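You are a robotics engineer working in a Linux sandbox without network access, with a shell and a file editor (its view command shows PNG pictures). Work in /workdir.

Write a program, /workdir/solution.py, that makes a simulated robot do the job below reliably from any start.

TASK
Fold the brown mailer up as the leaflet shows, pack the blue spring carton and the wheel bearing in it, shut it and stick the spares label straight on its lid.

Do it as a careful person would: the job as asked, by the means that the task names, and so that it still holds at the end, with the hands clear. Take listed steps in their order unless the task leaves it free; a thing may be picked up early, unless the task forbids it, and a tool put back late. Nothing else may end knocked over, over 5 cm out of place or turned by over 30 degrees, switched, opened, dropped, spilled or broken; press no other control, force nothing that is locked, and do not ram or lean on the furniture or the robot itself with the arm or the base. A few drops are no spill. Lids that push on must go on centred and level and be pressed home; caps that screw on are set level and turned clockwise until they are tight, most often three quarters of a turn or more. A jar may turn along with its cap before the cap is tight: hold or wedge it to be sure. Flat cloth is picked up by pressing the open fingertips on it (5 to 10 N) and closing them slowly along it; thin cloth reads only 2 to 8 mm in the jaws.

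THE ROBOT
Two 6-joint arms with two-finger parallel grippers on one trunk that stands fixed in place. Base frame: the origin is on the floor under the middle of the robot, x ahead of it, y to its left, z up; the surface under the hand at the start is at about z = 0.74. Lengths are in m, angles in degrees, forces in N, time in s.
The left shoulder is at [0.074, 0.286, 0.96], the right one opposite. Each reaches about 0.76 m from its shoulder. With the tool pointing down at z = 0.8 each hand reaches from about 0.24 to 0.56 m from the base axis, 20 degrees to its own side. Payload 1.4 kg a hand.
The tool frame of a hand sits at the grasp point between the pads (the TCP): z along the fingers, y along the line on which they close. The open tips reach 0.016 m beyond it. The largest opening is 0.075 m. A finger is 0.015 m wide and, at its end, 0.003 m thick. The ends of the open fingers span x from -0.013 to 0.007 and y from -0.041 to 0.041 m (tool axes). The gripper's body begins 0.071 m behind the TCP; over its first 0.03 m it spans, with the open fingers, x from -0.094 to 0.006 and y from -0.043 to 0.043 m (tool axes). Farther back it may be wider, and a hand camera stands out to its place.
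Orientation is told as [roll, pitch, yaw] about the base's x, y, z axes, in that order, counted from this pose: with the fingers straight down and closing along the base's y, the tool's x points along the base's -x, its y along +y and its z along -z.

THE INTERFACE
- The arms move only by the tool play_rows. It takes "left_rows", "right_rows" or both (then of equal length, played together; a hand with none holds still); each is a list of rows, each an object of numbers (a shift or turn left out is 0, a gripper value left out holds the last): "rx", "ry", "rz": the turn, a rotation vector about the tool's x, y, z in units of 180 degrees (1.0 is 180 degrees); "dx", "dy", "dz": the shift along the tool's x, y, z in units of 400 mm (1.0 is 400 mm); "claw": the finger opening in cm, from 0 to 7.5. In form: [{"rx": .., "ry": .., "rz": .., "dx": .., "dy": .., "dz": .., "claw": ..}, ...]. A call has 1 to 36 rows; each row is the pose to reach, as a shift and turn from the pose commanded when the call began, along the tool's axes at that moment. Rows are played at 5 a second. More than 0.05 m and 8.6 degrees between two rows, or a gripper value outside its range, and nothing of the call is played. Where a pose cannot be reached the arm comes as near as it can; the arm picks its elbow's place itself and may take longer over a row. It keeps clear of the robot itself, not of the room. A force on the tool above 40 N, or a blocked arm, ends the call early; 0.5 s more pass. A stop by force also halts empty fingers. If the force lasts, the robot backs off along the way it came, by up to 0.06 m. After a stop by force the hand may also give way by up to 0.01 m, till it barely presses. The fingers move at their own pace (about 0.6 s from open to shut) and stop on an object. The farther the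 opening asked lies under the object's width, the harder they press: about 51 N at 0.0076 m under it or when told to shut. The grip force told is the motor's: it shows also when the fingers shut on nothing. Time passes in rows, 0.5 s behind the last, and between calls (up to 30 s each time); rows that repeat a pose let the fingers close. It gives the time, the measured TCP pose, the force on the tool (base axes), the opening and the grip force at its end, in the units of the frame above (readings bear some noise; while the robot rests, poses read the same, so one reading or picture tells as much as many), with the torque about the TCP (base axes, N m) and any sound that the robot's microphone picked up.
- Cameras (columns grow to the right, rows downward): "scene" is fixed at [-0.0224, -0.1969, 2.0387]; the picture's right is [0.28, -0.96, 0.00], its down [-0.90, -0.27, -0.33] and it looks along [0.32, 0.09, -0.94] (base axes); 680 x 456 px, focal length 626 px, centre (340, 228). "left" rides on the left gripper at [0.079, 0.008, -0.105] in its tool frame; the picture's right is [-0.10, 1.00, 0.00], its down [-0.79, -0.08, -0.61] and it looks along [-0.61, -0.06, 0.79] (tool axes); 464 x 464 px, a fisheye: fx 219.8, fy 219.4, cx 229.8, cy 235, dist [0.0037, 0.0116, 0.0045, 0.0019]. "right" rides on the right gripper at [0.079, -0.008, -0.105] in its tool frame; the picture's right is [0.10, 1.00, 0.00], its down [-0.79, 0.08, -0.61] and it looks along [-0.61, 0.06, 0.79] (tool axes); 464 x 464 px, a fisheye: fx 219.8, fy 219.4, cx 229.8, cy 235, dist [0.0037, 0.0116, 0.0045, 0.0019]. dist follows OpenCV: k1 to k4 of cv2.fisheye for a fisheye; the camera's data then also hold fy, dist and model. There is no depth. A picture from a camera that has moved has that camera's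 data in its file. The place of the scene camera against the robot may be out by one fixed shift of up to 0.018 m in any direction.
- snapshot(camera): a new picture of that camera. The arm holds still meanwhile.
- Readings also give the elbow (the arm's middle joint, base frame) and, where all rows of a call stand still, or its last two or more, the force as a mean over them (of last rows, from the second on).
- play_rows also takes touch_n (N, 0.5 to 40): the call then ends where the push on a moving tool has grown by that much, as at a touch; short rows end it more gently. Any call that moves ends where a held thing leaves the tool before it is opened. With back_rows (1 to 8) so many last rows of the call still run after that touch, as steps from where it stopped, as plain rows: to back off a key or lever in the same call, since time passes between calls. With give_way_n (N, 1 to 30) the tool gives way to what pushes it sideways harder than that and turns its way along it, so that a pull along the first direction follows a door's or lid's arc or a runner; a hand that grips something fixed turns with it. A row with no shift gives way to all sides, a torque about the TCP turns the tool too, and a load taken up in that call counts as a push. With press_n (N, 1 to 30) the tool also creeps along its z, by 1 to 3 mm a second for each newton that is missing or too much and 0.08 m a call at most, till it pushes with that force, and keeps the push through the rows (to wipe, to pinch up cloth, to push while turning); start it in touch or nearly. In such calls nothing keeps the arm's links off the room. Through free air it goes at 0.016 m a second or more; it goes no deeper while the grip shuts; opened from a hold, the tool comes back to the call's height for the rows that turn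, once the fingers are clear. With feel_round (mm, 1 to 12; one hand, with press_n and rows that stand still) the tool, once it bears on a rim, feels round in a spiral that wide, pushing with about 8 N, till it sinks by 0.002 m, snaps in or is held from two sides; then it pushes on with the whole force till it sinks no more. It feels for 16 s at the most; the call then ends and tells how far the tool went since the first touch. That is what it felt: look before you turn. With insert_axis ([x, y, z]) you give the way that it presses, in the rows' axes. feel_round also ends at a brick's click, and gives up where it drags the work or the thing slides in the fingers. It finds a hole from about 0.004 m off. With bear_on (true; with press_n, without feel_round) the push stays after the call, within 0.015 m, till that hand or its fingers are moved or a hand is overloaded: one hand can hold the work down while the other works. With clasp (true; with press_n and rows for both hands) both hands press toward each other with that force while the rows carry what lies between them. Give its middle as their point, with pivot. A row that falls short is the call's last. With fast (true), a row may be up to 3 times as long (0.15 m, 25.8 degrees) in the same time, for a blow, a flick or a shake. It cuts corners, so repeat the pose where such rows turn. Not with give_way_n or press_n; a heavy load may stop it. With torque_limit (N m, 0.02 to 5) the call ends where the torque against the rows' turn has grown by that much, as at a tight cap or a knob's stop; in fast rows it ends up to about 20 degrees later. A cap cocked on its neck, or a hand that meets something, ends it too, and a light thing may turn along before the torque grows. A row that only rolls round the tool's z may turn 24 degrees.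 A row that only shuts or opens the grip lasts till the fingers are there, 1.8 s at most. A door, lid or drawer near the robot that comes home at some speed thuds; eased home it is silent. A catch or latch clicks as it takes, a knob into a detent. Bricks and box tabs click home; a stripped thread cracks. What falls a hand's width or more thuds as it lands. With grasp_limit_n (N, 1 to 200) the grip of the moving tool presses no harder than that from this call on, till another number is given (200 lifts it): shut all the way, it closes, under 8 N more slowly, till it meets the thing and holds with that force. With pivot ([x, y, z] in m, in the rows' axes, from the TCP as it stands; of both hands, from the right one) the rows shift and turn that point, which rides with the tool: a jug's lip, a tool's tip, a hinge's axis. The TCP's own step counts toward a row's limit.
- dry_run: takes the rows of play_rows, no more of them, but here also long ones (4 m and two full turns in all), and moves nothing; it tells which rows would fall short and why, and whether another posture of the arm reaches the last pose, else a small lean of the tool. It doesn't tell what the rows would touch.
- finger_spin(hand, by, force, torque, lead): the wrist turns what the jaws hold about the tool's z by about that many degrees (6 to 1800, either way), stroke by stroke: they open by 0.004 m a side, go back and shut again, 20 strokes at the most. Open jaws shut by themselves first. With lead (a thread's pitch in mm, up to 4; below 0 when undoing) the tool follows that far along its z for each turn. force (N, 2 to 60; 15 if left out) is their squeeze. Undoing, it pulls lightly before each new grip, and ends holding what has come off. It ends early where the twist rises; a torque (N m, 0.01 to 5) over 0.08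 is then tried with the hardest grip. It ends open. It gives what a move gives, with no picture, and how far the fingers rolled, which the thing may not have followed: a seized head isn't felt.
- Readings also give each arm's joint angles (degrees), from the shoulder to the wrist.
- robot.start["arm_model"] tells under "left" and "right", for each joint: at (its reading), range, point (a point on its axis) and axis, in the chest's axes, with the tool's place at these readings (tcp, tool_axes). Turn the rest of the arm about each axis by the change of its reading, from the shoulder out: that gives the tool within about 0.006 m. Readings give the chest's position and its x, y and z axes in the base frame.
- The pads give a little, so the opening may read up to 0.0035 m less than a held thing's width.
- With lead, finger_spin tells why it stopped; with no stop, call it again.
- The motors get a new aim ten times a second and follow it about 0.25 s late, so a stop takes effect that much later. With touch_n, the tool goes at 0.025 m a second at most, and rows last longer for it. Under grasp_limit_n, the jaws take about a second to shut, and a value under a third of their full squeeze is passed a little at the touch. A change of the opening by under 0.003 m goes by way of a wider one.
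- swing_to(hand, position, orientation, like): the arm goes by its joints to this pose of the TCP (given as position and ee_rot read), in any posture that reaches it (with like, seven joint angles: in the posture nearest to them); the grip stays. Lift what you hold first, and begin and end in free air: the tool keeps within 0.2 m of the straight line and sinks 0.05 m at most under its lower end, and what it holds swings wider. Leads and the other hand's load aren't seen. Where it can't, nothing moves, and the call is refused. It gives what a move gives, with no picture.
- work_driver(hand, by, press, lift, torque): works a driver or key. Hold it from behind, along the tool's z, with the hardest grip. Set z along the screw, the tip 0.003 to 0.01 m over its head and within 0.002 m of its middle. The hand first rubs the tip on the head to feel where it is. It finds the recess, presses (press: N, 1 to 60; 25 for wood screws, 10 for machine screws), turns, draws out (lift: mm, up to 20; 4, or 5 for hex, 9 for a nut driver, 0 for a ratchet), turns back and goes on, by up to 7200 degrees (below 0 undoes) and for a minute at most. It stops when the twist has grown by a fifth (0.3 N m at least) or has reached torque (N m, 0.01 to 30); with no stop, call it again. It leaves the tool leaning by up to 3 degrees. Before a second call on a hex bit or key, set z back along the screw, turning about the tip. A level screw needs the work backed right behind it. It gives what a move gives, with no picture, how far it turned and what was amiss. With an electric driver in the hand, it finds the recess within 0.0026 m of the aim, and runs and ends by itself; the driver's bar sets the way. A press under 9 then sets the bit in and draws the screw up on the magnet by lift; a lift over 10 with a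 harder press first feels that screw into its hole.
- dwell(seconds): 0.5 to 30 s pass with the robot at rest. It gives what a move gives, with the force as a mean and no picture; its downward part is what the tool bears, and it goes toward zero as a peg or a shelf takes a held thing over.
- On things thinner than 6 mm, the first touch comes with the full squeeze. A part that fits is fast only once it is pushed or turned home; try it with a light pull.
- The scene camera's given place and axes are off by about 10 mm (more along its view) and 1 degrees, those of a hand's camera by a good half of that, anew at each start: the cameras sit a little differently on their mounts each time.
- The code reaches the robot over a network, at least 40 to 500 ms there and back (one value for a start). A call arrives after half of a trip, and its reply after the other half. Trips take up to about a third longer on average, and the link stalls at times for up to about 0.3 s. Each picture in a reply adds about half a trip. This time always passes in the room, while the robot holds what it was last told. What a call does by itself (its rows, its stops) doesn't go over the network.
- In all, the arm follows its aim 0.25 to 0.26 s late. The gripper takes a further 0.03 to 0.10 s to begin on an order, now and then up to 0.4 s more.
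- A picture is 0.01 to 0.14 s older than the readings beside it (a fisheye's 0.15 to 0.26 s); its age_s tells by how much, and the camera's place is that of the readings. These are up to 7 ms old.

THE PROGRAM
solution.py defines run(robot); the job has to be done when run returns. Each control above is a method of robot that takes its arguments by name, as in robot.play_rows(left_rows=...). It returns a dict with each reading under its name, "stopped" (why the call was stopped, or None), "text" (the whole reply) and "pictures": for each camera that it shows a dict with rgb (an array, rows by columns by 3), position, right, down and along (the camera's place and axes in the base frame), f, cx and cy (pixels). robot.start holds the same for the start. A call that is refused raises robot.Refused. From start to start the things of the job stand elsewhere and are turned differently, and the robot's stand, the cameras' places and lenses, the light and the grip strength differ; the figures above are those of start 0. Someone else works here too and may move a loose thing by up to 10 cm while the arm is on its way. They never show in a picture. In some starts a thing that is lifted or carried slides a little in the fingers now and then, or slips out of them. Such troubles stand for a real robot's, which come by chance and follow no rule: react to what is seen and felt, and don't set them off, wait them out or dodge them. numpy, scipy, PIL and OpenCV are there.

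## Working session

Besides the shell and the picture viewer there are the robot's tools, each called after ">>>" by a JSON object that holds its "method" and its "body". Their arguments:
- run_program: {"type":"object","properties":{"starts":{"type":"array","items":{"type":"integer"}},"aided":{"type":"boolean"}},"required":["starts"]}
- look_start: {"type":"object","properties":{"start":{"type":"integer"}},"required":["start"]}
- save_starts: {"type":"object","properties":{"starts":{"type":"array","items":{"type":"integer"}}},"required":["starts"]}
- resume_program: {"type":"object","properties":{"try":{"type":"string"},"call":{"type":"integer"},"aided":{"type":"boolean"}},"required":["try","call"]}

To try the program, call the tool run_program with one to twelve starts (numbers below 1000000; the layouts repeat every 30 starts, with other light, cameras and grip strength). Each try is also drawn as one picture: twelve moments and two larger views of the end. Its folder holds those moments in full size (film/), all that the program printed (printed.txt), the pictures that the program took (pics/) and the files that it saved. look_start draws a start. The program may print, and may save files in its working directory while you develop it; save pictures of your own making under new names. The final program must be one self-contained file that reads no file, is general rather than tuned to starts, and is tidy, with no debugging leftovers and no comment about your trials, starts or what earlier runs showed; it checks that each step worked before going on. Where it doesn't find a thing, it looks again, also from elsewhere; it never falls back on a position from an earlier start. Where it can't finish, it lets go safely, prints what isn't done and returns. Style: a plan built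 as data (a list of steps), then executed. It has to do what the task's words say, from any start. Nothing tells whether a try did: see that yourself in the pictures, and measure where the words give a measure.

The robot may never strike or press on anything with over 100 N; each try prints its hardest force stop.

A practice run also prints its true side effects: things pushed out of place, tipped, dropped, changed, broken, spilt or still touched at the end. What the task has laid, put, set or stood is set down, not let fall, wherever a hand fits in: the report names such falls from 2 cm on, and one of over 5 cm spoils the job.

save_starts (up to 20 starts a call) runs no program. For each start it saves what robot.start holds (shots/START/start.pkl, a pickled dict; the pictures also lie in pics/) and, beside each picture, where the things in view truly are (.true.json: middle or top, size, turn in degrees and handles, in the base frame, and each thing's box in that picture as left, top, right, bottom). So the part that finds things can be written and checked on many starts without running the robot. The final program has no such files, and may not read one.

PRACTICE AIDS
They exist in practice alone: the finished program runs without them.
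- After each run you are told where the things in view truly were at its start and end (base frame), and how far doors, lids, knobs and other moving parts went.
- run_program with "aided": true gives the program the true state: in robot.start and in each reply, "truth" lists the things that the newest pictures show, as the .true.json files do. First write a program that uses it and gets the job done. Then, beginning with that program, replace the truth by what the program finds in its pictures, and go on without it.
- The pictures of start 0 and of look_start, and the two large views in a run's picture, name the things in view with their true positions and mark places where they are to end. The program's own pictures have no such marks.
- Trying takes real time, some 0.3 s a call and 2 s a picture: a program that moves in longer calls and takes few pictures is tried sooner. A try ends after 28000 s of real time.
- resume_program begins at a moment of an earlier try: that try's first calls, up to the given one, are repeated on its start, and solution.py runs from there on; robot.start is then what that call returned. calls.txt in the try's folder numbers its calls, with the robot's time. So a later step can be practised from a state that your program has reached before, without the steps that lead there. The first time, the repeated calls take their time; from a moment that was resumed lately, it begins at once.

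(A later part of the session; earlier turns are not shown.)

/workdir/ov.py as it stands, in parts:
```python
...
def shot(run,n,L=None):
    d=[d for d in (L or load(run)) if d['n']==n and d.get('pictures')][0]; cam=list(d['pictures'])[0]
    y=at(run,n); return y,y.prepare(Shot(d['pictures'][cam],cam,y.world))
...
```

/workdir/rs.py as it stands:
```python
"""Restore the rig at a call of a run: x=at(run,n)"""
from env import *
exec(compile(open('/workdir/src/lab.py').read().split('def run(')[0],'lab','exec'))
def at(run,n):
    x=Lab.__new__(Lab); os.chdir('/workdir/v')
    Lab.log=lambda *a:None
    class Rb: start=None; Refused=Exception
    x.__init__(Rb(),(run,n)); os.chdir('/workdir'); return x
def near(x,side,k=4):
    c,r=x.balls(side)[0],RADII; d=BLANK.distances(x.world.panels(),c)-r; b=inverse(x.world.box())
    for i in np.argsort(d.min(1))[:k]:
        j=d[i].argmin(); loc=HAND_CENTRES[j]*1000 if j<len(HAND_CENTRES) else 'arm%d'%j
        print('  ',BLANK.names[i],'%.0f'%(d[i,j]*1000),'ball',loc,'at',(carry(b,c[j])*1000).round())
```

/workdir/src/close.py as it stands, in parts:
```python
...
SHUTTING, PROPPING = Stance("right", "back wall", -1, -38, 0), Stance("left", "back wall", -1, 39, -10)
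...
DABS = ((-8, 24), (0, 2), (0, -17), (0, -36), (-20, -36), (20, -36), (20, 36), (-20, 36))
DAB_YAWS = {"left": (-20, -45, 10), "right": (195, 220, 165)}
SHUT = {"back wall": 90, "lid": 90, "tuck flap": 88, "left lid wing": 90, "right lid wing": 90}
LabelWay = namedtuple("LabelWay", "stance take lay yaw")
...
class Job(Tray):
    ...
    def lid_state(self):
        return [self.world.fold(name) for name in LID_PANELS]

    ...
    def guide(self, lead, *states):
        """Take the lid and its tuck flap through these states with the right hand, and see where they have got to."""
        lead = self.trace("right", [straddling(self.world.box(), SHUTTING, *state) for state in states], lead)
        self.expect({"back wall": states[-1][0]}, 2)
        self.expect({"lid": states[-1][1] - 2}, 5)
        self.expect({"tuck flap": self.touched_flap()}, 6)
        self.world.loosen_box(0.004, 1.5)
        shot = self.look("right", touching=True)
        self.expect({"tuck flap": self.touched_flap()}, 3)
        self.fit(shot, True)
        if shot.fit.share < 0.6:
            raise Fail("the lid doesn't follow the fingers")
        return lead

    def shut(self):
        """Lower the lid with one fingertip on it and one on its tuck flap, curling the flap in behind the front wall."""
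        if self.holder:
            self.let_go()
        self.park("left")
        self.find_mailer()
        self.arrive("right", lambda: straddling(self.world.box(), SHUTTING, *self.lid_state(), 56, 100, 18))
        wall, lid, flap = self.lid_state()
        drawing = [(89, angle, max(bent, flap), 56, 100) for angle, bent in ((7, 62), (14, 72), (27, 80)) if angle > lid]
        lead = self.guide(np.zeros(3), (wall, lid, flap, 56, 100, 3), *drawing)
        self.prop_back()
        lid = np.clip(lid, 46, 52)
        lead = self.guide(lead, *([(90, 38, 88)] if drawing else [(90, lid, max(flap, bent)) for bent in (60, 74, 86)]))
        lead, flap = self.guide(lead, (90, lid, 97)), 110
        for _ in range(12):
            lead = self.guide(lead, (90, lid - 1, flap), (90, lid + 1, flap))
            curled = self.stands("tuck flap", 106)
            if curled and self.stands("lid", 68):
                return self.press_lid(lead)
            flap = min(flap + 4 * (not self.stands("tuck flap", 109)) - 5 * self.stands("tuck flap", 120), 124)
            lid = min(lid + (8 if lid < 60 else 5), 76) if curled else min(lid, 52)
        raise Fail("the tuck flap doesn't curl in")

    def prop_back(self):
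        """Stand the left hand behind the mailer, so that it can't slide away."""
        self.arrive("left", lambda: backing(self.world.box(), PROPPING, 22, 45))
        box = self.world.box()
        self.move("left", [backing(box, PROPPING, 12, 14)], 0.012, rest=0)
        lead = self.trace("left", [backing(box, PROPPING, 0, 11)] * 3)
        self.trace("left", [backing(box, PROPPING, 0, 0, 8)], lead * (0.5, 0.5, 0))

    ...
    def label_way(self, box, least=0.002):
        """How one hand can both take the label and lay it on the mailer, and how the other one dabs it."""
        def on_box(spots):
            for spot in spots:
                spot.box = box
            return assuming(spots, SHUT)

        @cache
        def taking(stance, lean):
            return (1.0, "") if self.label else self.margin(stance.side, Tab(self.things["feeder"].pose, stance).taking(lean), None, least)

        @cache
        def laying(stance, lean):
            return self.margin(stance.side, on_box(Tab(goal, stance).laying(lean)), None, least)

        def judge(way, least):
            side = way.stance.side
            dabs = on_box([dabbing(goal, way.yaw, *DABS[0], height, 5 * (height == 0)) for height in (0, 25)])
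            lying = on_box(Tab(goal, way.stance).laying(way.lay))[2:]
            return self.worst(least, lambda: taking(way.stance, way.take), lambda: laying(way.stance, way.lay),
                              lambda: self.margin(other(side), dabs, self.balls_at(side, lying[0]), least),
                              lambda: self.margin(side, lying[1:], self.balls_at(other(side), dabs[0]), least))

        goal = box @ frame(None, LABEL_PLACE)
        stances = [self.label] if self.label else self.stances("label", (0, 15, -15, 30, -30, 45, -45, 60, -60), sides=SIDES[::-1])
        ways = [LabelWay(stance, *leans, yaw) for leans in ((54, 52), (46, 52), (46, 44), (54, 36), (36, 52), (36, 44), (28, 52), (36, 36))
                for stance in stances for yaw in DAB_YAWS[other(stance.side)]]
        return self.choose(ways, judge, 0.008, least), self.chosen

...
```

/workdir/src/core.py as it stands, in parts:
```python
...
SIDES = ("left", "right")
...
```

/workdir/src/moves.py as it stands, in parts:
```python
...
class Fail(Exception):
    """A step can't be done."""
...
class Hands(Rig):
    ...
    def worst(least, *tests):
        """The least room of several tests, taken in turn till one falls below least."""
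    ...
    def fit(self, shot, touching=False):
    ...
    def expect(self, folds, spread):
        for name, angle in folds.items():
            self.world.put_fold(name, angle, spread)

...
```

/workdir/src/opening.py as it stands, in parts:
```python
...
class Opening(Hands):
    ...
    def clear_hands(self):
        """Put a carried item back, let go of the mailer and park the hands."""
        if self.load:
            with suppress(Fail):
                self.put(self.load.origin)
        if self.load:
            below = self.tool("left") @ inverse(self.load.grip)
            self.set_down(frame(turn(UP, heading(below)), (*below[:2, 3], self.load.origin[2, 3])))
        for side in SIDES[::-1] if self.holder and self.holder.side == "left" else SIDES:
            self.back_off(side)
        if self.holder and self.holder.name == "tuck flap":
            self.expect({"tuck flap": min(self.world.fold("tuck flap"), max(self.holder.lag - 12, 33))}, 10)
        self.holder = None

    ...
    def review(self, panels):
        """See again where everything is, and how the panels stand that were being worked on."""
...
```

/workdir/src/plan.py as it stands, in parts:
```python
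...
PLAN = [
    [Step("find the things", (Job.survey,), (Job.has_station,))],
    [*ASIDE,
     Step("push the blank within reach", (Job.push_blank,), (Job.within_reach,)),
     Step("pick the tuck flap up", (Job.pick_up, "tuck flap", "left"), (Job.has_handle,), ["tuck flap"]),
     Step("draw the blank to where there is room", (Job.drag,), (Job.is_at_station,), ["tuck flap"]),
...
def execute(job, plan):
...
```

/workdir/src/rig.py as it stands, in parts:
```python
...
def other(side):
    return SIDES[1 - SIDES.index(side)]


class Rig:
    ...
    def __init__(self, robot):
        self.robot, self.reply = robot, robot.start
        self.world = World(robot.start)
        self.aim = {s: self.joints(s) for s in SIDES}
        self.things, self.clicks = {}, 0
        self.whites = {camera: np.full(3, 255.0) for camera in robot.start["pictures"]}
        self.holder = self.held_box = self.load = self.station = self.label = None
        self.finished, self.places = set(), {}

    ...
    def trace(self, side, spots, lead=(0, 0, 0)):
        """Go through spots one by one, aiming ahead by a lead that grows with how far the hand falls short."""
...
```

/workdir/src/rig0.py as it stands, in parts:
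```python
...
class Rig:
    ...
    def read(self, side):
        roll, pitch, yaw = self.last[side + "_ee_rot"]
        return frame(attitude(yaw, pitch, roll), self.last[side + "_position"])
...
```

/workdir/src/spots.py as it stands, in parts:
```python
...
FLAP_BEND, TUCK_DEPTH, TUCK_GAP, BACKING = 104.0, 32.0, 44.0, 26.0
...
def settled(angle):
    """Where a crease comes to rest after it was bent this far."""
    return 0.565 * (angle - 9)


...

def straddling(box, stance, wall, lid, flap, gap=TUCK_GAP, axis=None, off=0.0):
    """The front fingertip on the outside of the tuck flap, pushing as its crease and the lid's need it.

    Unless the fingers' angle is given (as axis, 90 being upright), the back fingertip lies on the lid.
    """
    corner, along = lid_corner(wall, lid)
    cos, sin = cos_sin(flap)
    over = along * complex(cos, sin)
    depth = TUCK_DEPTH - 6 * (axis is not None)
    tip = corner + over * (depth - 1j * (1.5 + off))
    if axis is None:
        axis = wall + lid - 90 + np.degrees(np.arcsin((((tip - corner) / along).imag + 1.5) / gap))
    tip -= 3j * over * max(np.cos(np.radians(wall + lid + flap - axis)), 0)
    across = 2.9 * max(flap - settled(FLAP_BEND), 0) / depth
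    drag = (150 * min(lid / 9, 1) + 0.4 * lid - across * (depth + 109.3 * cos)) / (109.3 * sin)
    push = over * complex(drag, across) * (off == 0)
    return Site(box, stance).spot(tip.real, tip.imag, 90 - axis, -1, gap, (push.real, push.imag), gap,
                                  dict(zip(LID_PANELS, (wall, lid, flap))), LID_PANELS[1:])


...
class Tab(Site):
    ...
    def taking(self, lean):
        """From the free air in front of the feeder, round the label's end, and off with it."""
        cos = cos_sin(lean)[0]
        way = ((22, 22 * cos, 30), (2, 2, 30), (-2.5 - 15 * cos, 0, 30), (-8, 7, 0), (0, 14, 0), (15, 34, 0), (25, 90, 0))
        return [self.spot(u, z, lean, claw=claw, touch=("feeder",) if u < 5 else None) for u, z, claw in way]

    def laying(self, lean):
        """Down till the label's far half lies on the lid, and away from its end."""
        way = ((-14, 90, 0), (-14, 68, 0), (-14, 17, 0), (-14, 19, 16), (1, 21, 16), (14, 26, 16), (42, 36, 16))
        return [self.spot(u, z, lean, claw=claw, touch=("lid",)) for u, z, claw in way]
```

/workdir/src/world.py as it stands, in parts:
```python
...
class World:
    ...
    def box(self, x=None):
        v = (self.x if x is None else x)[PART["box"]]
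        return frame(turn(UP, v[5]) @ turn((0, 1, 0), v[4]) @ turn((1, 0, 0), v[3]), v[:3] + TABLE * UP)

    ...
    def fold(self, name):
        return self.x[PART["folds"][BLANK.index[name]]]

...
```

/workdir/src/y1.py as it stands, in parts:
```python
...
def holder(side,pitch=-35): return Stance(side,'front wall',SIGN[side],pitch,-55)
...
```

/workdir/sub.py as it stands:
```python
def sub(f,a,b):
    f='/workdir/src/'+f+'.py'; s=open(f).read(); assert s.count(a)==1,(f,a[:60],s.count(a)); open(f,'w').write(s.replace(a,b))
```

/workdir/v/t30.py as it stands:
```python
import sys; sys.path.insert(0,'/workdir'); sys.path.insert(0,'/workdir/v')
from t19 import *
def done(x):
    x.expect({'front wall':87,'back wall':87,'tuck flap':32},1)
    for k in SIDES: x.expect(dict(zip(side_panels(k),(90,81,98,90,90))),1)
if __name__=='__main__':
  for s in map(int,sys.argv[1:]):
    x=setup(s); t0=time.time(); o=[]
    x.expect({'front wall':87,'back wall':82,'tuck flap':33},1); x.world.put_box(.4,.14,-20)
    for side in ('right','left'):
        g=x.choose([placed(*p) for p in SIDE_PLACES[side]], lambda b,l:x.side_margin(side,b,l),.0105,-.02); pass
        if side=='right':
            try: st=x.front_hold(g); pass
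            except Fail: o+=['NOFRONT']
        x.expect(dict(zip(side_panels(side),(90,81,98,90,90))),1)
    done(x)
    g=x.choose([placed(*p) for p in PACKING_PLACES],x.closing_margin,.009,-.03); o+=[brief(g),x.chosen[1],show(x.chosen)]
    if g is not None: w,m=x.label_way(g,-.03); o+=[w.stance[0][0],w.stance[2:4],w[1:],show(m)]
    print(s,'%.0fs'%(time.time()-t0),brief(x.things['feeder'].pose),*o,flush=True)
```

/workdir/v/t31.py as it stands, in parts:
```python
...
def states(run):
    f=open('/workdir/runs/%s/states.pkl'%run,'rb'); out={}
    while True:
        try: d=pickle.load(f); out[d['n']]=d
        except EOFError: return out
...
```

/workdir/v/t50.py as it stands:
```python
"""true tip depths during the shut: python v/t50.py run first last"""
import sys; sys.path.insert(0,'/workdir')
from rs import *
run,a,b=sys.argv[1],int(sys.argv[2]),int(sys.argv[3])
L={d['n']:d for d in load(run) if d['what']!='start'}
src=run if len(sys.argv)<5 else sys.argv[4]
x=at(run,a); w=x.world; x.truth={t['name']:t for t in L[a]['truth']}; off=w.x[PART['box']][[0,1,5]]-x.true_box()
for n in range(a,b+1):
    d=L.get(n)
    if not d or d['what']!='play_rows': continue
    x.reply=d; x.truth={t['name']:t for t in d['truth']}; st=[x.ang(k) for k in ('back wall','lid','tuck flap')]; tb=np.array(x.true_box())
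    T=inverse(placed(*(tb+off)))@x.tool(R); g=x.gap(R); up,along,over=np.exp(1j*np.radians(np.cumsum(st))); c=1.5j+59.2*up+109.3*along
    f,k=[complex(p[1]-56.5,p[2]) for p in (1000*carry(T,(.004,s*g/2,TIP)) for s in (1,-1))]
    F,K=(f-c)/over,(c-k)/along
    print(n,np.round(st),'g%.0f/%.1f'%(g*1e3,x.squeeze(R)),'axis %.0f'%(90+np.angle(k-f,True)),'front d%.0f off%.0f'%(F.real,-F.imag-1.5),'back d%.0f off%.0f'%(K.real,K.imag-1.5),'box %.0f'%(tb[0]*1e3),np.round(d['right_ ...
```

```bash
cd /workdir && cat > e3.py <<'EOF'
from sub import sub
sub('opening','for side in SIDES[::-1] if self.holder and self.holder.side == "left" else SIDES:','for side in SIDES if self.holder and self.holder.side == "right" else SIDES[::-1]:')
sub('spots','def straddling(box, stance, wall, lid, flap, gap=TUCK_GAP, axis=None, off=0.0):','def straddling(box, stance, wall, lid, flap, gap=TUCK_GAP, axis=None, off=0.0, ajar=False):')
sub('spots','''    Unless the fingers' angle is given (as axis, 90 being upright), the back fingertip lies on the lid.
''','''    Unless the fingers' angle is given (as axis, 90 being upright), the back fingertip lies on the lid.
    A lid that stands ajar has lost most of its spring.
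''')
sub('spots','''    depth = TUCK_DEPTH - 6 * (axis is not None)
    tip = corner + over * (depth - 1j * (1.5 + off))''','''    tip = corner + over * (TUCK_DEPTH - 1j * (1.5 + off))''')
sub('spots','''    across = 2.9 * max(flap - settled(FLAP_BEND), 0) / depth
    drag = (150 * min(lid / 9, 1) + 0.4 * lid - across * (depth + 109.3 * cos)) / (109.3 * sin)''','''    across = 2.9 * max(flap - settled(FLAP_BEND), 0) / TUCK_DEPTH
    spring = np.interp(lid, (46, 70), (20, 170)) if ajar else 150 * min(lid / 9, 1) + 0.4 * lid
    drag = (spring - across * (TUCK_DEPTH + 109.3 * cos)) / (109.3 * sin)''')
sub('close','''        lead = self.trace("right", [straddling(self.world.box(), SHUTTING, *state) for state in states], lead)
        self.expect({"back wall": states[-1][0]}, 2)''','''        lead = self.trace("right", [straddling(self.world.box(), SHUTTING, *state, ajar=self.ajar) for state in states], lead)
        self.expect({"back wall": states[-1][0]}, 2)''')
sub('close','''        if shot.fit.share < 0.6:
            raise Fail("the lid doesn't follow the fingers")''','''        if shot.fit.share < 0.6:
            self.expect({"lid": 0.75 * self.world.fold("lid"), "tuck flap": 52}, 8)
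            raise Fail("the lid doesn't follow the fingers")''')
sub('close','''        wall, lid, flap = self.lid_state()
        drawing = [(89, angle, max(bent, flap), 56, 100) for angle, bent in ((7, 62), (14, 72), (27, 80)) if angle > lid]
        lead = self.guide(np.zeros(3), (wall, lid, flap, 56, 100, 3), *drawing)
        self.prop_back()
        lid = np.clip(lid, 46, 52)
        lead = self.guide(lead, *([(90, 38, 88)] if drawing else [(90, lid, max(flap, bent)) for bent in (60, 74, 86)]))
''','''        wall, lid, flap = self.lid_state()
        self.ajar = lid > 20
        lead = self.trace("right", [straddling(self.world.box(), SHUTTING, wall, lid, flap, 56, 100, off) for off in (11, 8, 5)])
        way = [(90, lid, bent) for bent in (62, 72, 80)] if self.ajar else [(89, 7, 62), (89, 14, 72), (89, 27, 80)]
        lead = self.guide(lead, (wall, lid, flap, 56, 100, 2), *((wall, max(angle, lid), max(bent, flap), 56, 100) for wall, angle, bent in way))
        self.prop_back()
        lead = self.guide(lead, (90, np.clip(lid, 38, 52), 88))
        lid = np.clip(lid, 46, 52)
''')
sub('close','''        raise Fail("the tuck flap doesn't curl in")''','''        self.expect({"lid": 0.75 * self.world.fold("lid"), "tuck flap": 52}, 8)
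        raise Fail("the tuck flap doesn't curl in")''')
sub('rig','''        self.things, self.clicks = {}, 0
''','''        self.things, self.clicks, self.ajar = {}, 0, False
''')
sub('close','''        stances = [self.label] if self.label else self.stances("label", (0, 15, -15, 30, -30, 45, -45, 60, -60), sides=SIDES[::-1])
        ways = [LabelWay(stance, *leans, yaw) for leans in ((54, 52), (46, 52), (46, 44), (54, 36), (36, 52), (36, 44), (28, 52), (36, 36))
                for stance in stances for yaw in DAB_YAWS[other(stance.side)]]
''','''        by_middle = self.stances("label", (0, 15, -15, 30, -30, 45, -45, 60, -60), sides=SIDES[::-1])
        by_corner = self.stances("label", (58, 65), (20,)) + self.stances("label", (-58, -65), (-20,))
        ways = [LabelWay(stance, *leans, yaw) for stances in ([[self.label]] if self.label else (by_middle, by_corner))
                for leans in LABEL_LEANS for stance in stances for yaw in DAB_YAWS[other(stance.side)]]
''')
sub('close','''DAB_YAWS =''','''LABEL_LEANS = ((54, 52), (46, 52), (46, 44), (54, 44), (54, 36), (36, 52), (36, 44), (28, 52), (36, 36))
DAB_YAWS =''')
EOF
python e3.py; sh mk.sh; python v/t30.py 9; cat src/z7.py; cat mk.sh; grep -n "shut the lid" runs/056_start24/notes.txt | head -3
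```

```text
9 28s (0.29 -0.42 -98) (0.42 0.01 -87) trunk   3 t   l (-1, -58) (28, 52, 195)   3 t  
AT={2:408,3:500,6:463,8:424,14:394}
RESUME=lambda s:('052_start%d'%s,AT[s])
STOP=7
TRIES=1
MODS="core tips mailer world sight find clear rig spots push moves opening job close plan lab"
cd /workdir; for m in $MODS "$@"; do cat src/$m.py; done > solution.py; python -m py_compile solution.py
482:447 ## t1021 shut the lid
502:469 ## t1060 Trouble while trying to shut the lid: the lid doesn't follow the fingers
508:474 ## t1073 shut the lid
```

```bash
cd /workdir && python - <<'EOF'
from sub import sub
sub('close','(36, 44), (28, 52), (36, 36))','(36, 44), (36, 36))')
EOF
sh mk.sh; (python v/t30.py $(seq 0 14) > v/o1.txt 2>&1 &) ; python v/t30.py $(seq 15 29) > v/o2.txt 2>&1; sleep 20; cat v/o1.txt v/o2.txt
```

```text
0 4s (0.43 -0.41 -70) (0.42 0.03 -87) other arm   9 oa  r (-1, 30) (54, 52, -20)   9 oa 
1 8s (0.56 -0.28 -59) (0.44 0.03 -91) joint 3   8 j3  l (-1, -65) (46, 44, 195)   8 j3 
2 0s (0.58 -0.40 -110) (0.42 0.03 -87) joint 4   9 j4  r (1, 0) (54, 52, -45)   9 j4 
3 2s (0.47 -0.31 -59) (0.42 0.03 -87) other arm   9 oa  r (-1, 30) (54, 52, -20)   9 oa 
4 12s (0.38 -0.36 -53) (0.42 0.03 -87) joint 4   7 j4  r (-1, 30) (36, 52, -20)   7 j4 
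5 1s (0.41 -0.23 -107) (0.42 0.03 -87) joint 4   9 j4  r (1, 0) (54, 52, -45)   9 j4 
6 4s (0.39 -0.39 -65) (0.42 0.03 -87) other arm   9 oa  r (-1, 30) (54, 52, -20)   9 oa 
7 1s (0.49 -0.37 -75) (0.41 0.03 -87) other arm   9 oa  r (-1, 45) (54, 52, -20)   9 oa 
8 0s (0.56 -0.33 -93) (0.42 0.03 -87) joint 4   9 j4  r (1, 0) (54, 52, -45)   9 j4 
9 36s (0.29 -0.42 -98) (0.42 0.03 -87) trunk  -5 t   l (-1, -58) (36, 52, 195)  -5 t  
10 0s (0.56 -0.42 -81) (0.42 0.03 -87) joint 4   9 j4  r (1, 0) (54, 52, -45)   9 j4 
11 0s (0.52 -0.23 -58) (0.42 0.03 -87) joint 4  10 j4  r (1, 0) (54, 52, -45)  10 j4 
12 0s (0.58 -0.24 -82) (0.42 0.03 -87) joint 4  10 j4  r (1, 0) (54, 52, -45)  10 j4 
13 1s (0.38 -0.40 -92) (0.41 0.03 -87) other arm   9 oa  r (-1, 45) (54, 52, -20)   9 oa 
14 3s (0.35 -0.35 -118) (0.42 0.03 -87) other arm   8 oa  r (1, 15) (54, 52, -45)   8 oa 
15 6s (0.52 -0.36 -66) (0.41 0.06 -87) other arm   8 oa  r (1, 15) (54, 52, -45)   8 oa 
16 4s (0.38 -0.37 -108) (0.41 0.06 -87) other arm   9 oa  r (-1, 45) (46, 52, -20)   9 oa 
17 13s (0.32 -0.32 -96) (0.44 0.01 -87) joint 3   8 j3  l (-1, -58) (36, 52, 195)   8 j3 
18 3s (0.42 -0.21 -93) (0.42 0.01 -91) other arm  10 oa  l (-1, -15) (54, 52, 220)  10 oa 
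19 0s (0.55 -0.45 -101) (0.42 0.03 -87) joint 4   9 j4  r (1, 0) (54, 52, -45)   9 j4 
20 0s (0.48 -0.23 -106) (0.42 0.03 -87) joint 4  10 j4  r (1, 0) (54, 52, -45)  10 j4 
21 0s (0.49 -0.33 -109) (0.42 0.03 -87) joint 4   9 j4  r (1, 0) (54, 52, -45)   9 j4 
22 1s (0.50 -0.16 -80) (0.42 0.03 -87) joint 4   9 j4  r (1, 0) (54, 52, -45)   9 j4 
23 2s (0.35 -0.27 -73) (0.41 0.03 -87) other arm   9 oa  r (-1, 45) (54, 52, -20)   9 oa 
24 24s (0.48 -0.43 -51) (0.42 0.03 -83) joint 6   3 j6  r (-1, 15) (46, 52, -20)   3 j6 
25 3s (0.46 -0.33 -58) (0.42 0.03 -87) other arm   9 oa  r (-1, 30) (54, 52, -20)   9 oa 
26 4s (0.40 -0.39 -125) (0.42 0.01 -91) other arm   9 oa  l (-1, -45) (54, 52, 220)   9 oa 
27 0s (0.64 -0.20 -68) (0.42 0.03 -87) joint 4   9 j4  r (1, 0) (54, 52, -45)   9 j4 
28 0s (0.62 -0.20 -113) (0.42 0.03 -87) joint 4  10 j4  r (1, 0) (54, 52, -45)  10 j4 
29 2s (0.44 -0.38 -115) (0.42 0.03 -87) other arm   8 oa  r (1, 15) (54, 52, -45)   8 oa 
```

```bash
cd /workdir && python - <<'EOF'
from sub import sub
sub('close','''            return self.worst(least, lambda: taking(way.stance, way.take), lambda: laying(way.stance, way.lay),
''','''            return self.worst(least, lambda: (0.001 if way.stance.along else 1.0, "corner grip"),
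                              lambda: taking(way.stance, way.take), lambda: laying(way.stance, way.lay),
''')
sub('close','''        by_middle = self.stances("label", (0, 15, -15, 30, -30, 45, -45, 60, -60), sides=SIDES[::-1])
        by_corner = self.stances("label", (58, 65), (20,)) + self.stances("label", (-58, -65), (-20,))
        ways = [LabelWay(stance, *leans, yaw) for stances in ([[self.label]] if self.label else (by_middle, by_corner))
                for leans in LABEL_LEANS for stance in stances for yaw in DAB_YAWS[other(stance.side)]]
''','''        stances = [self.label] if self.label else [*self.stances("label", (0, 15, -15, 30, -30, 45, -45, 60, -60), sides=SIDES[::-1]),
                                                   *self.stances("label", (58, 65, 72), (20,)), *self.stances("label", (-58, -65), (-20,))]
        ways = [LabelWay(stance, *leans, yaw) for leans in LABEL_LEANS for stance in stances for yaw in DAB_YAWS[other(stance.side)]]
''')
EOF
cat > src/z7.py <<'EOF'
AT={24:('056_start24',447),54:('056_start24',474),10:('056_start10',364),2:('052_start2',408)}
RESUME=lambda s:AT[V*30+s%30] if 0 else AT[int(open('/workdir/v/key').read())]
STOP=7
TRIES=1
EOF
echo 24 > v/key; sh mk.sh z7; grep -n "shut the lid" runs/056_start10/notes.txt
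```

```text
382:364 ## t852 shut the lid
```

>>> {"method": "resume_program", "body": {"try": "056_start24", "call": 447, "aided": true}}

```text
start 24: the program ran to its end; ended at 1108 s after 52 calls; force stops 0; side effects: none; picture: runs/057_start24/film.png
truly, at the start (base frame, m): brown mailer middle [0.497, -0.021, 0.741], turned 144.0 degrees; blue spring carton middle [0.611, 0.383, 0.749], turned 150.0 degrees; brown mailer inside top [0.495, -0.024, 0.743], turned 144.0 degrees; wheel bearing middle [0.513, 0.194, 0.748], turned 139.0 degrees; spares label middle [0.478, -0.434, 0.815], turned -51.0 degrees; brown mailer right lid wing middle [0.313, -0.098, 0.741], turned to 0.0 degrees (shut 90.0, open 0.0); brown mailer lid middle [0.397, -0.158, 0.741], turned to -0.0 degrees (shut 90.0, open 0.0); brown mailer tuck flap middle [0.349, -0.223, 0.741], turned to -0.0 degrees (shut 90.0, open 0.0); brown mailer right back ear middle [0.355, -0.021, 0.741], turned to 0.0 degrees (shut 90.0, open 0.0); brown mailer back wall middle [0.447, -0.09, 0.741], turned to -0.0 degrees (shut 90.0, open 0.0); brown mailer left lid wing middle [0.48, -0.22, 0.741], turned to 0.0 degrees (shut 90.0, open 0.0); brown mailer right outer wall middle [0.398, 0.052, 0.741], turned to -0.0 degrees (shut 90.0, open 0.0); brown mailer right wall top middle [0.372, 0.071, 0.741], turned to 0.0 degrees (shut 90.0, open 0.0); brown mailer right inner wall middle [0.346, 0.09, 0.741], turned to 0.0 degrees (shut 90.0, open 0.0); brown mailer left back ear middle [0.54, -0.157, 0.741], turned to 0.0 degrees (shut 90.0, open 0.0); brown mailer right front ear middle [0.455, 0.115, 0.741], turned to -0.0 degrees (shut 90.0, open 0.0)
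truly, at the end (base frame, m): spares label middle [0.478, -0.434, 0.815], turned -51.0 degrees; label feeder middle [0.507, -0.41, 0.777], turned -51.0 degrees; brown mailer left wall top middle [0.431, 0.109, 0.801], turned to 81.7 degrees (shut 90.0, open 0.0); brown mailer left outer wall middle [0.431, 0.113, 0.771], turned to 89.6 degrees (shut 90.0, open 0.0)
truly, parts that move: brown mailer right lid wing turns from 90 (shut) to 0 (open) degrees: 0 at the start, 0 to 171.3 on the way, 98.2 at the end; brown mailer lid turns from 90 (shut) to 0 (open) degrees: -0 at the start, -2 to 91.1 on the way, 91.1 at the end; brown mailer tuck flap turns from 90 (shut) to 0 (open) degrees: -0 at the start, -0 to 116 on the way, 88.4 at the end; brown mailer right back ear turns from 90 (shut) to 0 (open) degrees: 0 at the start, -1.1 to 172 on the way, 89.5 at the end; brown mailer back wall turns from 90 (shut) to 0 (open) degrees: -0 at the start, -0.4 to 138.2 on the way, 91.3 at the end; brown mailer left lid wing turns from 90 (shut) to 0 (open) degrees: 0 at the start, 0 to 167.4 on the way, 100.4 at the end; brown mailer right outer wall turns from 90 (shut) to 0 (open) degrees: -0 at the start, -0 to 90.6 on the way, 89.6 at the end; brown mailer right wall top turns from 90 (shut) to 0 (open) degrees: 0 at the start, -0.1 to 98.3 on the way, 80.8 at the end
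```

```bash
cd /workdir && python v/t50.py 057_start24 448 495 | grep -v "off[0-9][0-9][0-9]" | awk 'NR<=32'; echo 54 > v/key
```

```text
448 [85. -0. 50.] g0/44.5 axis 90 front d41 off-61 back d19 off-72 box 443 [ 2.  0. -1.]
449 [85. -0. 50.] g0/43.1 axis 90 front d41 off-61 back d19 off-72 box 443 [ 2.  1. -1.]
450 [88. -0. 50.] g0/43.5 axis 90 front d38 off-54 back d16 off-65 box 443 [ 1. -0. -1.]
452 [88. -0. 50.] g56/0.0 axis 98 front d25 off15 back d-39 off45 box 443 [-3. -1. -2.]
454 [88. -0. 50.] g56/0.0 axis 98 front d27 off7 back d-34 off39 box 443 [-7. -4. -3.]
455 [88. -0. 50.] g56/0.0 axis 99 front d33 off17 back d-47 off41 box 443 [-2. -1.  1.]
456 [88.  0. 50.] g56/0.0 axis 98 front d24 off3 back d-28 off38 box 443 [2. 1. 0.]
457 [88.  0. 50.] g56/0.0 axis 98 front d28 off6 back d-34 off38 box 443 [ 1. -0. -1.]
458 [88.  9. 56.] g56/0.1 axis 98 front d34 off2 back d-24 off28 box 443 [2. 1. 2.]
459 [88. 13. 73.] g56/0.0 axis 99 front d35 off2 back d-10 off22 box 443 [3. 1. 2.]
460 [91. 19. 87.] g56/0.1 axis 99 front d34 off2 back d6 off19 box 443 [ 1. -0.  4.]
462 [91. 19. 87.] g56/0.1 axis 99 front d34 off2 back d6 off19 box 443 [ 1. -0.  4.]
464 [91. 19. 87.] g56/0.0 axis 99 front d34 off2 back d6 off19 box 443 [ 2. -1.  4.]
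465 [91. 19. 87.] g56/0.1 axis 99 front d34 off2 back d6 off19 box 443 [1. 0. 3.]
466 [91. 20. 87.] g56/0.0 axis 99 front d34 off2 back d6 off20 box 443 [2. 0. 3.]
467 [91. 20. 87.] g56/0.0 axis 99 front d34 off2 back d6 off20 box 443 [ 1. -0.  3.]
468 [91. 20. 86.] g56/0.0 axis 99 front d34 off2 back d6 off20 box 443 [ 1. -1.  2.]
469 [91. 30. 91.] g44/0.6 axis 89 front d36 off1 back d22 off-1 box 443 [-2. -0.  4.]
471 [91. 44. 95.] g45/1.9 axis 95 front d32 off0 back d30 off0 box 443 [-2.  0.  5.]
473 [ 91.  47. 113.] g44/2.1 axis 92 front d31 off-0 back d43 off1 box 445 [-4. -0.  3.]
474 [ 91.  49. 116.] g44/2.7 axis 93 front d30 off-0 back d45 off1 box 445 [-1. -0.  2.]
476 [ 91.  53. 116.] g44/0.7 axis 99 front d31 off0 back d43 off1 box 445 [-2.  1.  2.]
477 [ 91.  53. 116.] g44/1.1 axis 102 front d32 off-0 back d43 off1 box 445 [-2. -0.  2.]
479 [ 91.  57. 116.] g44/0.7 axis 108 front d34 off0 back d42 off1 box 445 [-2.  0.  2.]
480 [ 91.  58. 116.] g44/0.8 axis 110 front d34 off0 back d42 off1 box 445 [-4.  1.  2.]
482 [ 91.  62. 116.] g44/0.8 axis 114 front d34 off0 back d42 off1 box 445 [-3.  0.  2.]
483 [ 91.  64. 116.] g44/1.8 axis 116 front d34 off1 back d41 off1 box 446 [-2.  1.  2.]
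485 [ 91.  67. 116.] g44/1.2 axis 119 front d34 off1 back d41 off1 box 446 [-2.  1.  2.]
486 [ 91.  69. 116.] g44/1.3 axis 121 front d35 off1 back d41 off1 box 446 [-3. -0.  1.]
488 [91. 82. 96.] g50/0.9 axis 108 front d18 off9 back d36 off-0 box 446 [0. 0. 2.]
489 [91. 85. 94.] g58/0.1 axis 97 front d7 off19 back d36 off1 box 444 [-2. -0.  1.]
490 [91. 85. 93.] g64/0.0 axis 88 front d-2 off23 back d39 off1 box 444 [-2.  0.  3.]
```

>>> {"method": "resume_program", "body": {"try": "056_start24", "call": 474, "aided": true}}

```text
start 24: the program ran to its end; ended at 1089 s after 6 calls; force stops 0; side effects: none; picture: runs/058_start24/film.png
truly, at the start (base frame, m): brown mailer middle [0.497, -0.021, 0.741], turned 144.0 degrees; blue spring carton middle [0.611, 0.383, 0.749], turned 150.0 degrees; brown mailer inside top [0.495, -0.024, 0.743], turned 144.0 degrees; wheel bearing middle [0.513, 0.194, 0.748], turned 139.0 degrees; spares label middle [0.478, -0.434, 0.815], turned -51.0 degrees; brown mailer right lid wing middle [0.313, -0.098, 0.741], turned to 0.0 degrees (shut 90.0, open 0.0); brown mailer lid middle [0.397, -0.158, 0.741], turned to -0.0 degrees (shut 90.0, open 0.0); brown mailer tuck flap middle [0.349, -0.223, 0.741], turned to -0.0 degrees (shut 90.0, open 0.0); brown mailer right back ear middle [0.355, -0.021, 0.741], turned to 0.0 degrees (shut 90.0, open 0.0); brown mailer back wall middle [0.447, -0.09, 0.741], turned to -0.0 degrees (shut 90.0, open 0.0); brown mailer left lid wing middle [0.48, -0.22, 0.741], turned to 0.0 degrees (shut 90.0, open 0.0); brown mailer right outer wall middle [0.398, 0.052, 0.741], turned to -0.0 degrees (shut 90.0, open 0.0); brown mailer right wall top middle [0.372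, 0.071, 0.741], turned to 0.0 degrees (shut 90.0, open 0.0); brown mailer right inner wall middle [0.346, 0.09, 0.741], turned to 0.0 degrees (shut 90.0, open 0.0); brown mailer left back ear middle [0.54, -0.157, 0.741], turned to 0.0 degrees (shut 90.0, open 0.0); brown mailer right front ear middle [0.455, 0.115, 0.741], turned to -0.0 degrees (shut 90.0, open 0.0)
truly, at the end (base frame, m): brown mailer middle [0.473, 0.039, 0.741], turned -71.0 degrees; blue spring carton middle [0.46, 0.071, 0.752], turned -162.0 degrees; brown mailer inside top [0.476, 0.041, 0.743], turned -71.0 degrees; wheel bearing middle [0.475, 0.009, 0.751], turned 173.0 degrees; spares label middle [0.478, -0.434, 0.815], turned -51.0 degrees; label feeder middle [0.507, -0.41, 0.777], turned -51.0 degrees; brown mailer left lid wing middle [0.453, 0.115, 0.834], turned to 100.3 degrees (shut 90.0, open 0.0); brown mailer left wall top middle [0.443, 0.124, 0.801], turned to 81.7 degrees (shut 90.0, open 0.0); brown mailer left outer wall middle [0.442, 0.128, 0.771], turned to 89.6 degrees (shut 90.0, open 0.0); brown mailer left front ear middle [0.411, 0.113, 0.771], turned to 89.5 degrees (shut 90.0, open 0.0); brown mailer left inner wall middle [0.444, 0.121, 0.772], turned to 97.5 degrees (shut 90.0, open 0.0)
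truly, parts that move: brown mailer right lid wing turns from 90 (shut) to 0 (open) degrees: 0 at the start, 0 to 98.4 on the way, 98.1 at the end; brown mailer lid turns from 90 (shut) to 0 (open) degrees: -0 at the start, -1.5 to 60 on the way, 34.5 at the end; brown mailer tuck flap turns from 90 (shut) to 0 (open) degrees: -0 at the start, -0 to 72.8 on the way, 39.7 at the end; brown mailer right back ear turns from 90 (shut) to 0 (open) degrees: 0 at the start, 0 to 0 on the way, 0 at the end; brown mailer back wall turns from 90 (shut) to 0 (open) degrees: -0 at the start, -0 to 91.3 on the way, 90.7 at the end; brown mailer left lid wing turns from 90 (shut) to 0 (open) degrees: 0 at the start, 0 to 100.5 on the way, 100.3 at the end; brown mailer right outer wall turns from 90 (shut) to 0 (open) degrees: -0 at the start, -0 to 89.6 on the way, 89.6 at the end; brown mailer right wall top turns from 90 (shut) to 0 (open) degrees: 0 at the start, 0 to 80.9 on the way, 80.9 at the end
```

```bash
cd /workdir; cut -c1-150 runs/058_start24/notes.txt
```

```text
474 ## t1073 shut the lid
475 look s 116 0.99 0 dbox -5 -5 -0.6
477 look r 62 0.72 90 [1 -4 -3] dbox -20 -13 -0.7 l+15 tf+5
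477 ## t1081 Trouble while trying to shut the lid: the mailer has moved
478 back_of R[25 -43 160]g56/0F[-1 5 0] fw=86 bw=91 l=34 tf=40 lfe=90 lbe=90 low=89 lwt=82 liw=99 llw=100 rfe=90 rbe=90 row=90 rwt=81 riw=98 rlw=98 bo
479 ## t1089 Not done: shut the lid; take the label; lay the label on the lid; press the label down; see that the label sits straight
480 look s 77 0.65 0 LOST dbox -20 -12 -0.6
480 end bw=75 l=63 tf=44 liw=98
480 label true [431. -150. 13.] 19.9
```

```bash
cd /workdir && cat > src/z7.py <<'EOF'
RESUME=lambda s:('056_start24',472)
STOP=7
TRIES=2
def job(x):
    x.expect({"lid": 0.75 * x.world.fold("lid"), "tuck flap": 52}, 8)
    x.review(("lid","tuck flap"))
    execute(x, PLAN[6:])
EOF
sh mk.sh z7
```

```text
(no output)
```

>>> {"method": "resume_program", "body": {"try": "056_start24", "call": 474, "aided": true}}

```text
start 24: the program ran to its end; ended at 1131 s after 35 calls; force stops 0; side effects: none; picture: runs/059_start24/film.png
truly, at the start (base frame, m): brown mailer middle [0.497, -0.021, 0.741], turned 144.0 degrees; blue spring carton middle [0.611, 0.383, 0.749], turned 150.0 degrees; brown mailer inside top [0.495, -0.024, 0.743], turned 144.0 degrees; wheel bearing middle [0.513, 0.194, 0.748], turned 139.0 degrees; spares label middle [0.478, -0.434, 0.815], turned -51.0 degrees; brown mailer right lid wing middle [0.313, -0.098, 0.741], turned to 0.0 degrees (shut 90.0, open 0.0); brown mailer lid middle [0.397, -0.158, 0.741], turned to -0.0 degrees (shut 90.0, open 0.0); brown mailer tuck flap middle [0.349, -0.223, 0.741], turned to -0.0 degrees (shut 90.0, open 0.0); brown mailer right back ear middle [0.355, -0.021, 0.741], turned to 0.0 degrees (shut 90.0, open 0.0); brown mailer back wall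 middle [0.447, -0.09, 0.741], turned to -0.0 degrees (shut 90.0, open 0.0); brown mailer left lid wing middle [0.48, -0.22, 0.741], turned to 0.0 degrees (shut 90.0, open 0.0); brown mailer right outer wall middle [0.398, 0.052, 0.741], turned to -0.0 degrees (shut 90.0, open 0.0); brown mailer right wall top middle [0.372, 0.071, 0.741], turned to 0.0 degrees (shut 90.0, open 0.0); brown mailer right inner wall middle [0.346, 0.09, 0.741], turned to 0.0 degrees (shut 90.0, open 0.0); brown mailer left back ear middle [0.54, -0.157, 0.741], turned to 0.0 degrees (shut 90.0, open 0.0); brown mailer right front ear middle [0.455, 0.115, 0.741], turned to -0.0 degrees (shut 90.0, open 0.0)
truly, at the end (base frame, m): brown mailer middle [0.457, 0.032, 0.741], turned -68.0 degrees; spares label middle [0.478, -0.434, 0.815], turned -51.0 degrees; label feeder middle [0.507, -0.41, 0.777], turned -51.0 degrees; brown mailer left lid wing middle [0.432, 0.107, 0.833], turned to 100.2 degrees (shut 90.0, open 0.0); brown mailer left wall top middle [0.423, 0.116, 0.801], turned to 81.7 degrees (shut 90.0, open 0.0); brown mailer left outer wall middle [0.422, 0.119, 0.771], turned to 89.6 degrees (shut 90.0, open 0.0); brown mailer left inner wall middle [0.425, 0.113, 0.772], turned to 97.5 degrees (shut 90.0, open 0.0)
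truly, parts that move: brown mailer right lid wing turns from 90 (shut) to 0 (open) degrees: 0 at the start, 0 to 98.1 on the way, 98 at the end; brown mailer lid turns from 90 (shut) to 0 (open) degrees: -0 at the start, -0 to 62.1 on the way, 35.1 at the end; brown mailer tuck flap turns from 90 (shut) to 0 (open) degrees: -0 at the start, -0 to 64.7 on the way, 50.2 at the end; brown mailer right back ear turns from 90 (shut) to 0 (open) degrees: 0 at the start, 0 to 0 on the way, 0 at the end; brown mailer back wall turns from 90 (shut) to 0 (open) degrees: -0 at the start, -0 to 91.3 on the way, 91.3 at the end; brown mailer left lid wing turns from 90 (shut) to 0 (open) degrees: 0 at the start, 0 to 100.3 on the way, 100.2 at the end; brown mailer right outer wall turns from 90 (shut) to 0 (open) degrees: -0 at the start, -0 to 89.6 on the way, 89.6 at the end; brown mailer right wall top turns from 90 (shut) to 0 (open) degrees: 0 at the start, 0 to 80.8 on the way, 80.8 at the end
```

```bash
cd /workdir; cut -c1-130 runs/059_start24/notes.txt
```

```text
473 look s 56 0.98 1 dbox -5 -5 -0.4
473 see feeder s [-6. -3.] -2
473 see leaflet s (0.78 -0.11 7)
473 ## t1068 shut the lid
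474 look s 56 0.98 0 dbox -5 -5 -0.4
476 look r 0 0.00 0 LOST [0 0 0] dbox -5 -5 -0.4
477 look s 116 0.98 0 dbox -5 -5 -0.4
477 ## t1078 Trouble while trying to shut the lid: the mailer has moved
478 look s 116 0.98 0 dbox -5 -5 -0.4
478 see feeder s [-6. -3.] -2
478 see leaflet s (0.78 -0.11 7)
478 ## t1078 shut the lid
479 look s 116 0.98 0 dbox -5 -5 -0.4
480 !! right hand row 6 (row 6: joint 4 at its end (1 is at the shoulder); sho
480 None R[370 -423 297]g56/0F[1 0 1] fw=86 bw=92 l=33 tf=52 lfe=90 lbe=90 low=90 lwt=82 liw=98 llw=99 rfe=90 rbe=90 row=89 rwt=80
480 TIGHT r -23 joint 4 go
481 go R[411 -396 345]g56/0F[0 0 -1]
483 look r 96 0.99 1 [0 0 0] dbox -5 -5 -0.4
484 trace R[7 -12 167]g56/0F[0 1 0] l=34 tf=50
485 trace R[3 -12 166]g56/0F[1 1 1]
486 trace R[1 -13 163]g56/0F[0 0 1]
487 trace R[1 -13 160]g56/0F[0 1 0]
488 trace R[1 -10 154]g56/0F[0 1 1] l=37 tf=53
489 trace R[1 -6 148]g56/0F[0 -3 1] l=40 tf=56 box 459 31 -72
490 trace R[1 -4 143]g56/0F[0 -1 2] l=42 tf=59 box 462 32 -72
491 look r 97 0.99 33 [-1 -8 0] dbox -4 -6 -0.6
493 look l 43 0.96 1 [1 0 0] dbox -4 -5 -0.7
493 TIGHT l -13 joint 6 prop_back
494 prop_ba L[5 125 18]g74/0F[0 1 1]
494 TIGHT l -15 joint 6 trace
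495 trace L[5 120 17]g73/0F[0 3 0]
495 TIGHT l -16 joint 6 trace
496 trace L[9 117 16]g73/0F[-1 1 1]
496 TIGHT l -17 joint 6 trace
497 trace L[12 117 16]g73/0F[-2 -3 2]
497 TIGHT l -16 joint 6 trace
498 trace L[10 119 11]g73/0F[-2 -1 14]
499 trace R[2 -18 128]g44/1F[0 -5 2] l=46 tf=65
500 look r 53 0.98 20 [-2 -2 0] dbox -3 -6 -0.4
501 trace R[1 -20 113]g44/2F[0 -1 3] l=62 tf=51
502 look r 32 0.57 7 LOST [0 0 0] dbox -3 -6 -0.6 l-18 tf+50
502 ## t1117 Trouble while trying to shut the lid: the lid doesn't follow the fingers
503 back_of R[31 -23 148]g44/0F[-1 0 0] l=39
505 back_of L[-21 113 48]g74/0F[0 0 0] l=35 box 457 32 -68
506 ## t1131 Not done: shut the lid; take the label; lay the label on the lid; press the label down; see that the label sits strai
507 look s 114 0.97 10 dbox -5 -4 -1.0
507 end
507 label true [423. -155. 13.] 17.0
```

```bash
cd /workdir && cat > e4.py <<'EOF'
from sub import sub
sub('spots','off=0.0, ajar=False):','off=0.0, rest=0.0):')
sub('spots','''    A lid that stands ajar has lost most of its spring.
''','''    The farther down the lid rests by itself (rest), the weaker is its spring.
''')
sub('spots','''    spring = np.interp(lid, (46, 70), (20, 170)) if ajar else 150 * min(lid / 9, 1) + 0.4 * lid
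''','''    spring = (150 + 0.4 * lid) * np.clip((lid - rest) / (9 + 0.77 * max(rest, 0)), 0, 1)
''')
sub('close','*state, ajar=self.ajar)','*state, rest=self.lid_rest)')
sub('close','''        wall, lid, flap = self.lid_state()
        self.ajar = lid > 20
        lead = self.trace("right", [straddling(self.world.box(), SHUTTING, wall, lid, flap, 56, 100, off) for off in (11, 8, 5)])
        way = [(90, lid, bent) for bent in (62, 72, 80)] if self.ajar else [(89, 7, 62), (89, 14, 72), (89, 27, 80)]
        lead = self.guide(lead, (wall, lid, flap, 56, 100, 2), *((wall, max(angle, lid), max(bent, flap), 56, 100) for wall, angle, bent in way))
        self.prop_back()
        lead = self.guide(lead, (90, np.clip(lid, 38, 52), 88))
        lid = np.clip(lid, 46, 52)
''','''        wall, self.lid_rest, flap = state = self.lid_state()
        lead = self.trace("right", [straddling(self.world.box(), SHUTTING, *state, 56, 100, off) for off in (10, 6)])
        lids = np.clip(self.lid_rest + np.array([7, 14, 15, 14, 10]), (7, 14, 27, 38, 46), (58, 60, 60, 60, 56))
        lead = self.guide(lead, (*state, 56, 100, 2), *((89, lid, max(bent, flap), 56, 100) for lid, bent in zip(lids, (62, 72, 80))))
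        self.prop_back()
        lead, lid = self.guide(lead, (90, lids[3], 88)), lids[4]
''')
sub('rig','self.things, self.clicks, self.ajar = {}, 0, False','self.things, self.clicks, self.lid_rest = {}, 0, 0.0')
EOF
python e4.py; cat > src/z7.py <<'EOF'
RESUME=lambda s:('056_start24',474)
STOP=7
TRIES=2
def job(x):
    x.expect({"lid": 41, "tuck flap": 52}, 8)
    x.review(("lid","tuck flap"))
    execute(x, PLAN[6:])
EOF
sh mk.sh z7
```

```text
(no output)
```

>>> {"method": "resume_program", "body": {"try": "056_start24", "call": 474, "aided": true}}

```text
start 24: the program ran to its end; ended at 1175 s after 55 calls; force stops 0; side effects: none; picture: runs/060_start24/film.png
truly, at the start (base frame, m): brown mailer middle [0.497, -0.021, 0.741], turned 144.0 degrees; blue spring carton middle [0.611, 0.383, 0.749], turned 150.0 degrees; brown mailer inside top [0.495, -0.024, 0.743], turned 144.0 degrees; wheel bearing middle [0.513, 0.194, 0.748], turned 139.0 degrees; spares label middle [0.478, -0.434, 0.815], turned -51.0 degrees; brown mailer right lid wing middle [0.313, -0.098, 0.741], turned to 0.0 degrees (shut 90.0, open 0.0); brown mailer lid middle [0.397, -0.158, 0.741], turned to -0.0 degrees (shut 90.0, open 0.0); brown mailer tuck flap middle [0.349, -0.223, 0.741], turned to -0.0 degrees (shut 90.0, open 0.0); brown mailer right back ear middle [0.355, -0.021, 0.741], turned to 0.0 degrees (shut 90.0, open 0.0); brown mailer back wall middle [0.447, -0.09, 0.741], turned to -0.0 degrees (shut 90.0, open 0.0); brown mailer left lid wing middle [0.48, -0.22, 0.741], turned to 0.0 degrees (shut 90.0, open 0.0); brown mailer right outer wall middle [0.398, 0.052, 0.741], turned to -0.0 degrees (shut 90.0, open 0.0); brown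 mailer right wall top middle [0.372, 0.071, 0.741], turned to 0.0 degrees (shut 90.0, open 0.0); brown mailer right inner wall middle [0.346, 0.09, 0.741], turned to 0.0 degrees (shut 90.0, open 0.0); brown mailer left back ear middle [0.54, -0.157, 0.741], turned to 0.0 degrees (shut 90.0, open 0.0); brown mailer right front ear middle [0.455, 0.115, 0.741], turned to -0.0 degrees (shut 90.0, open 0.0)
truly, at the end (base frame, m): brown mailer middle [0.467, 0.038, 0.741], turned -65.0 degrees; spares label middle [0.478, -0.434, 0.815], turned -51.0 degrees; label feeder middle [0.507, -0.41, 0.777], turned -51.0 degrees; brown mailer left lid wing middle [0.438, 0.11, 0.833], turned to 100.1 degrees (shut 90.0, open 0.0); brown mailer left wall top middle [0.429, 0.119, 0.801], turned to 81.7 degrees (shut 90.0, open 0.0); brown mailer left outer wall middle [0.427, 0.122, 0.771], turned to 89.6 degrees (shut 90.0, open 0.0); brown mailer left inner wall middle [0.43, 0.116, 0.772], turned to 97.5 degrees (shut 90.0, open 0.0)
truly, parts that move: brown mailer right lid wing turns from 90 (shut) to 0 (open) degrees: 0 at the start, 0 to 98.1 on the way, 98 at the end; brown mailer lid turns from 90 (shut) to 0 (open) degrees: -0 at the start, -0 to 62.1 on the way, 35.3 at the end; brown mailer tuck flap turns from 90 (shut) to 0 (open) degrees: -0 at the start, -0 to 66.6 on the way, 50.2 at the end; brown mailer right back ear turns from 90 (shut) to 0 (open) degrees: 0 at the start, 0 to 0 on the way, 0 at the end; brown mailer back wall turns from 90 (shut) to 0 (open) degrees: -0 at the start, -0 to 91.3 on the way, 91.3 at the end; brown mailer left lid wing turns from 90 (shut) to 0 (open) degrees: 0 at the start, 0 to 100.3 on the way, 100.1 at the end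; brown mailer right outer wall turns from 90 (shut) to 0 (open) degrees: -0 at the start, -0 to 89.6 on the way, 89.6 at the end; brown mailer right wall top turns from 90 (shut) to 0 (open) degrees: 0 at the start, 0 to 80.9 on the way, 80.9 at the end
```

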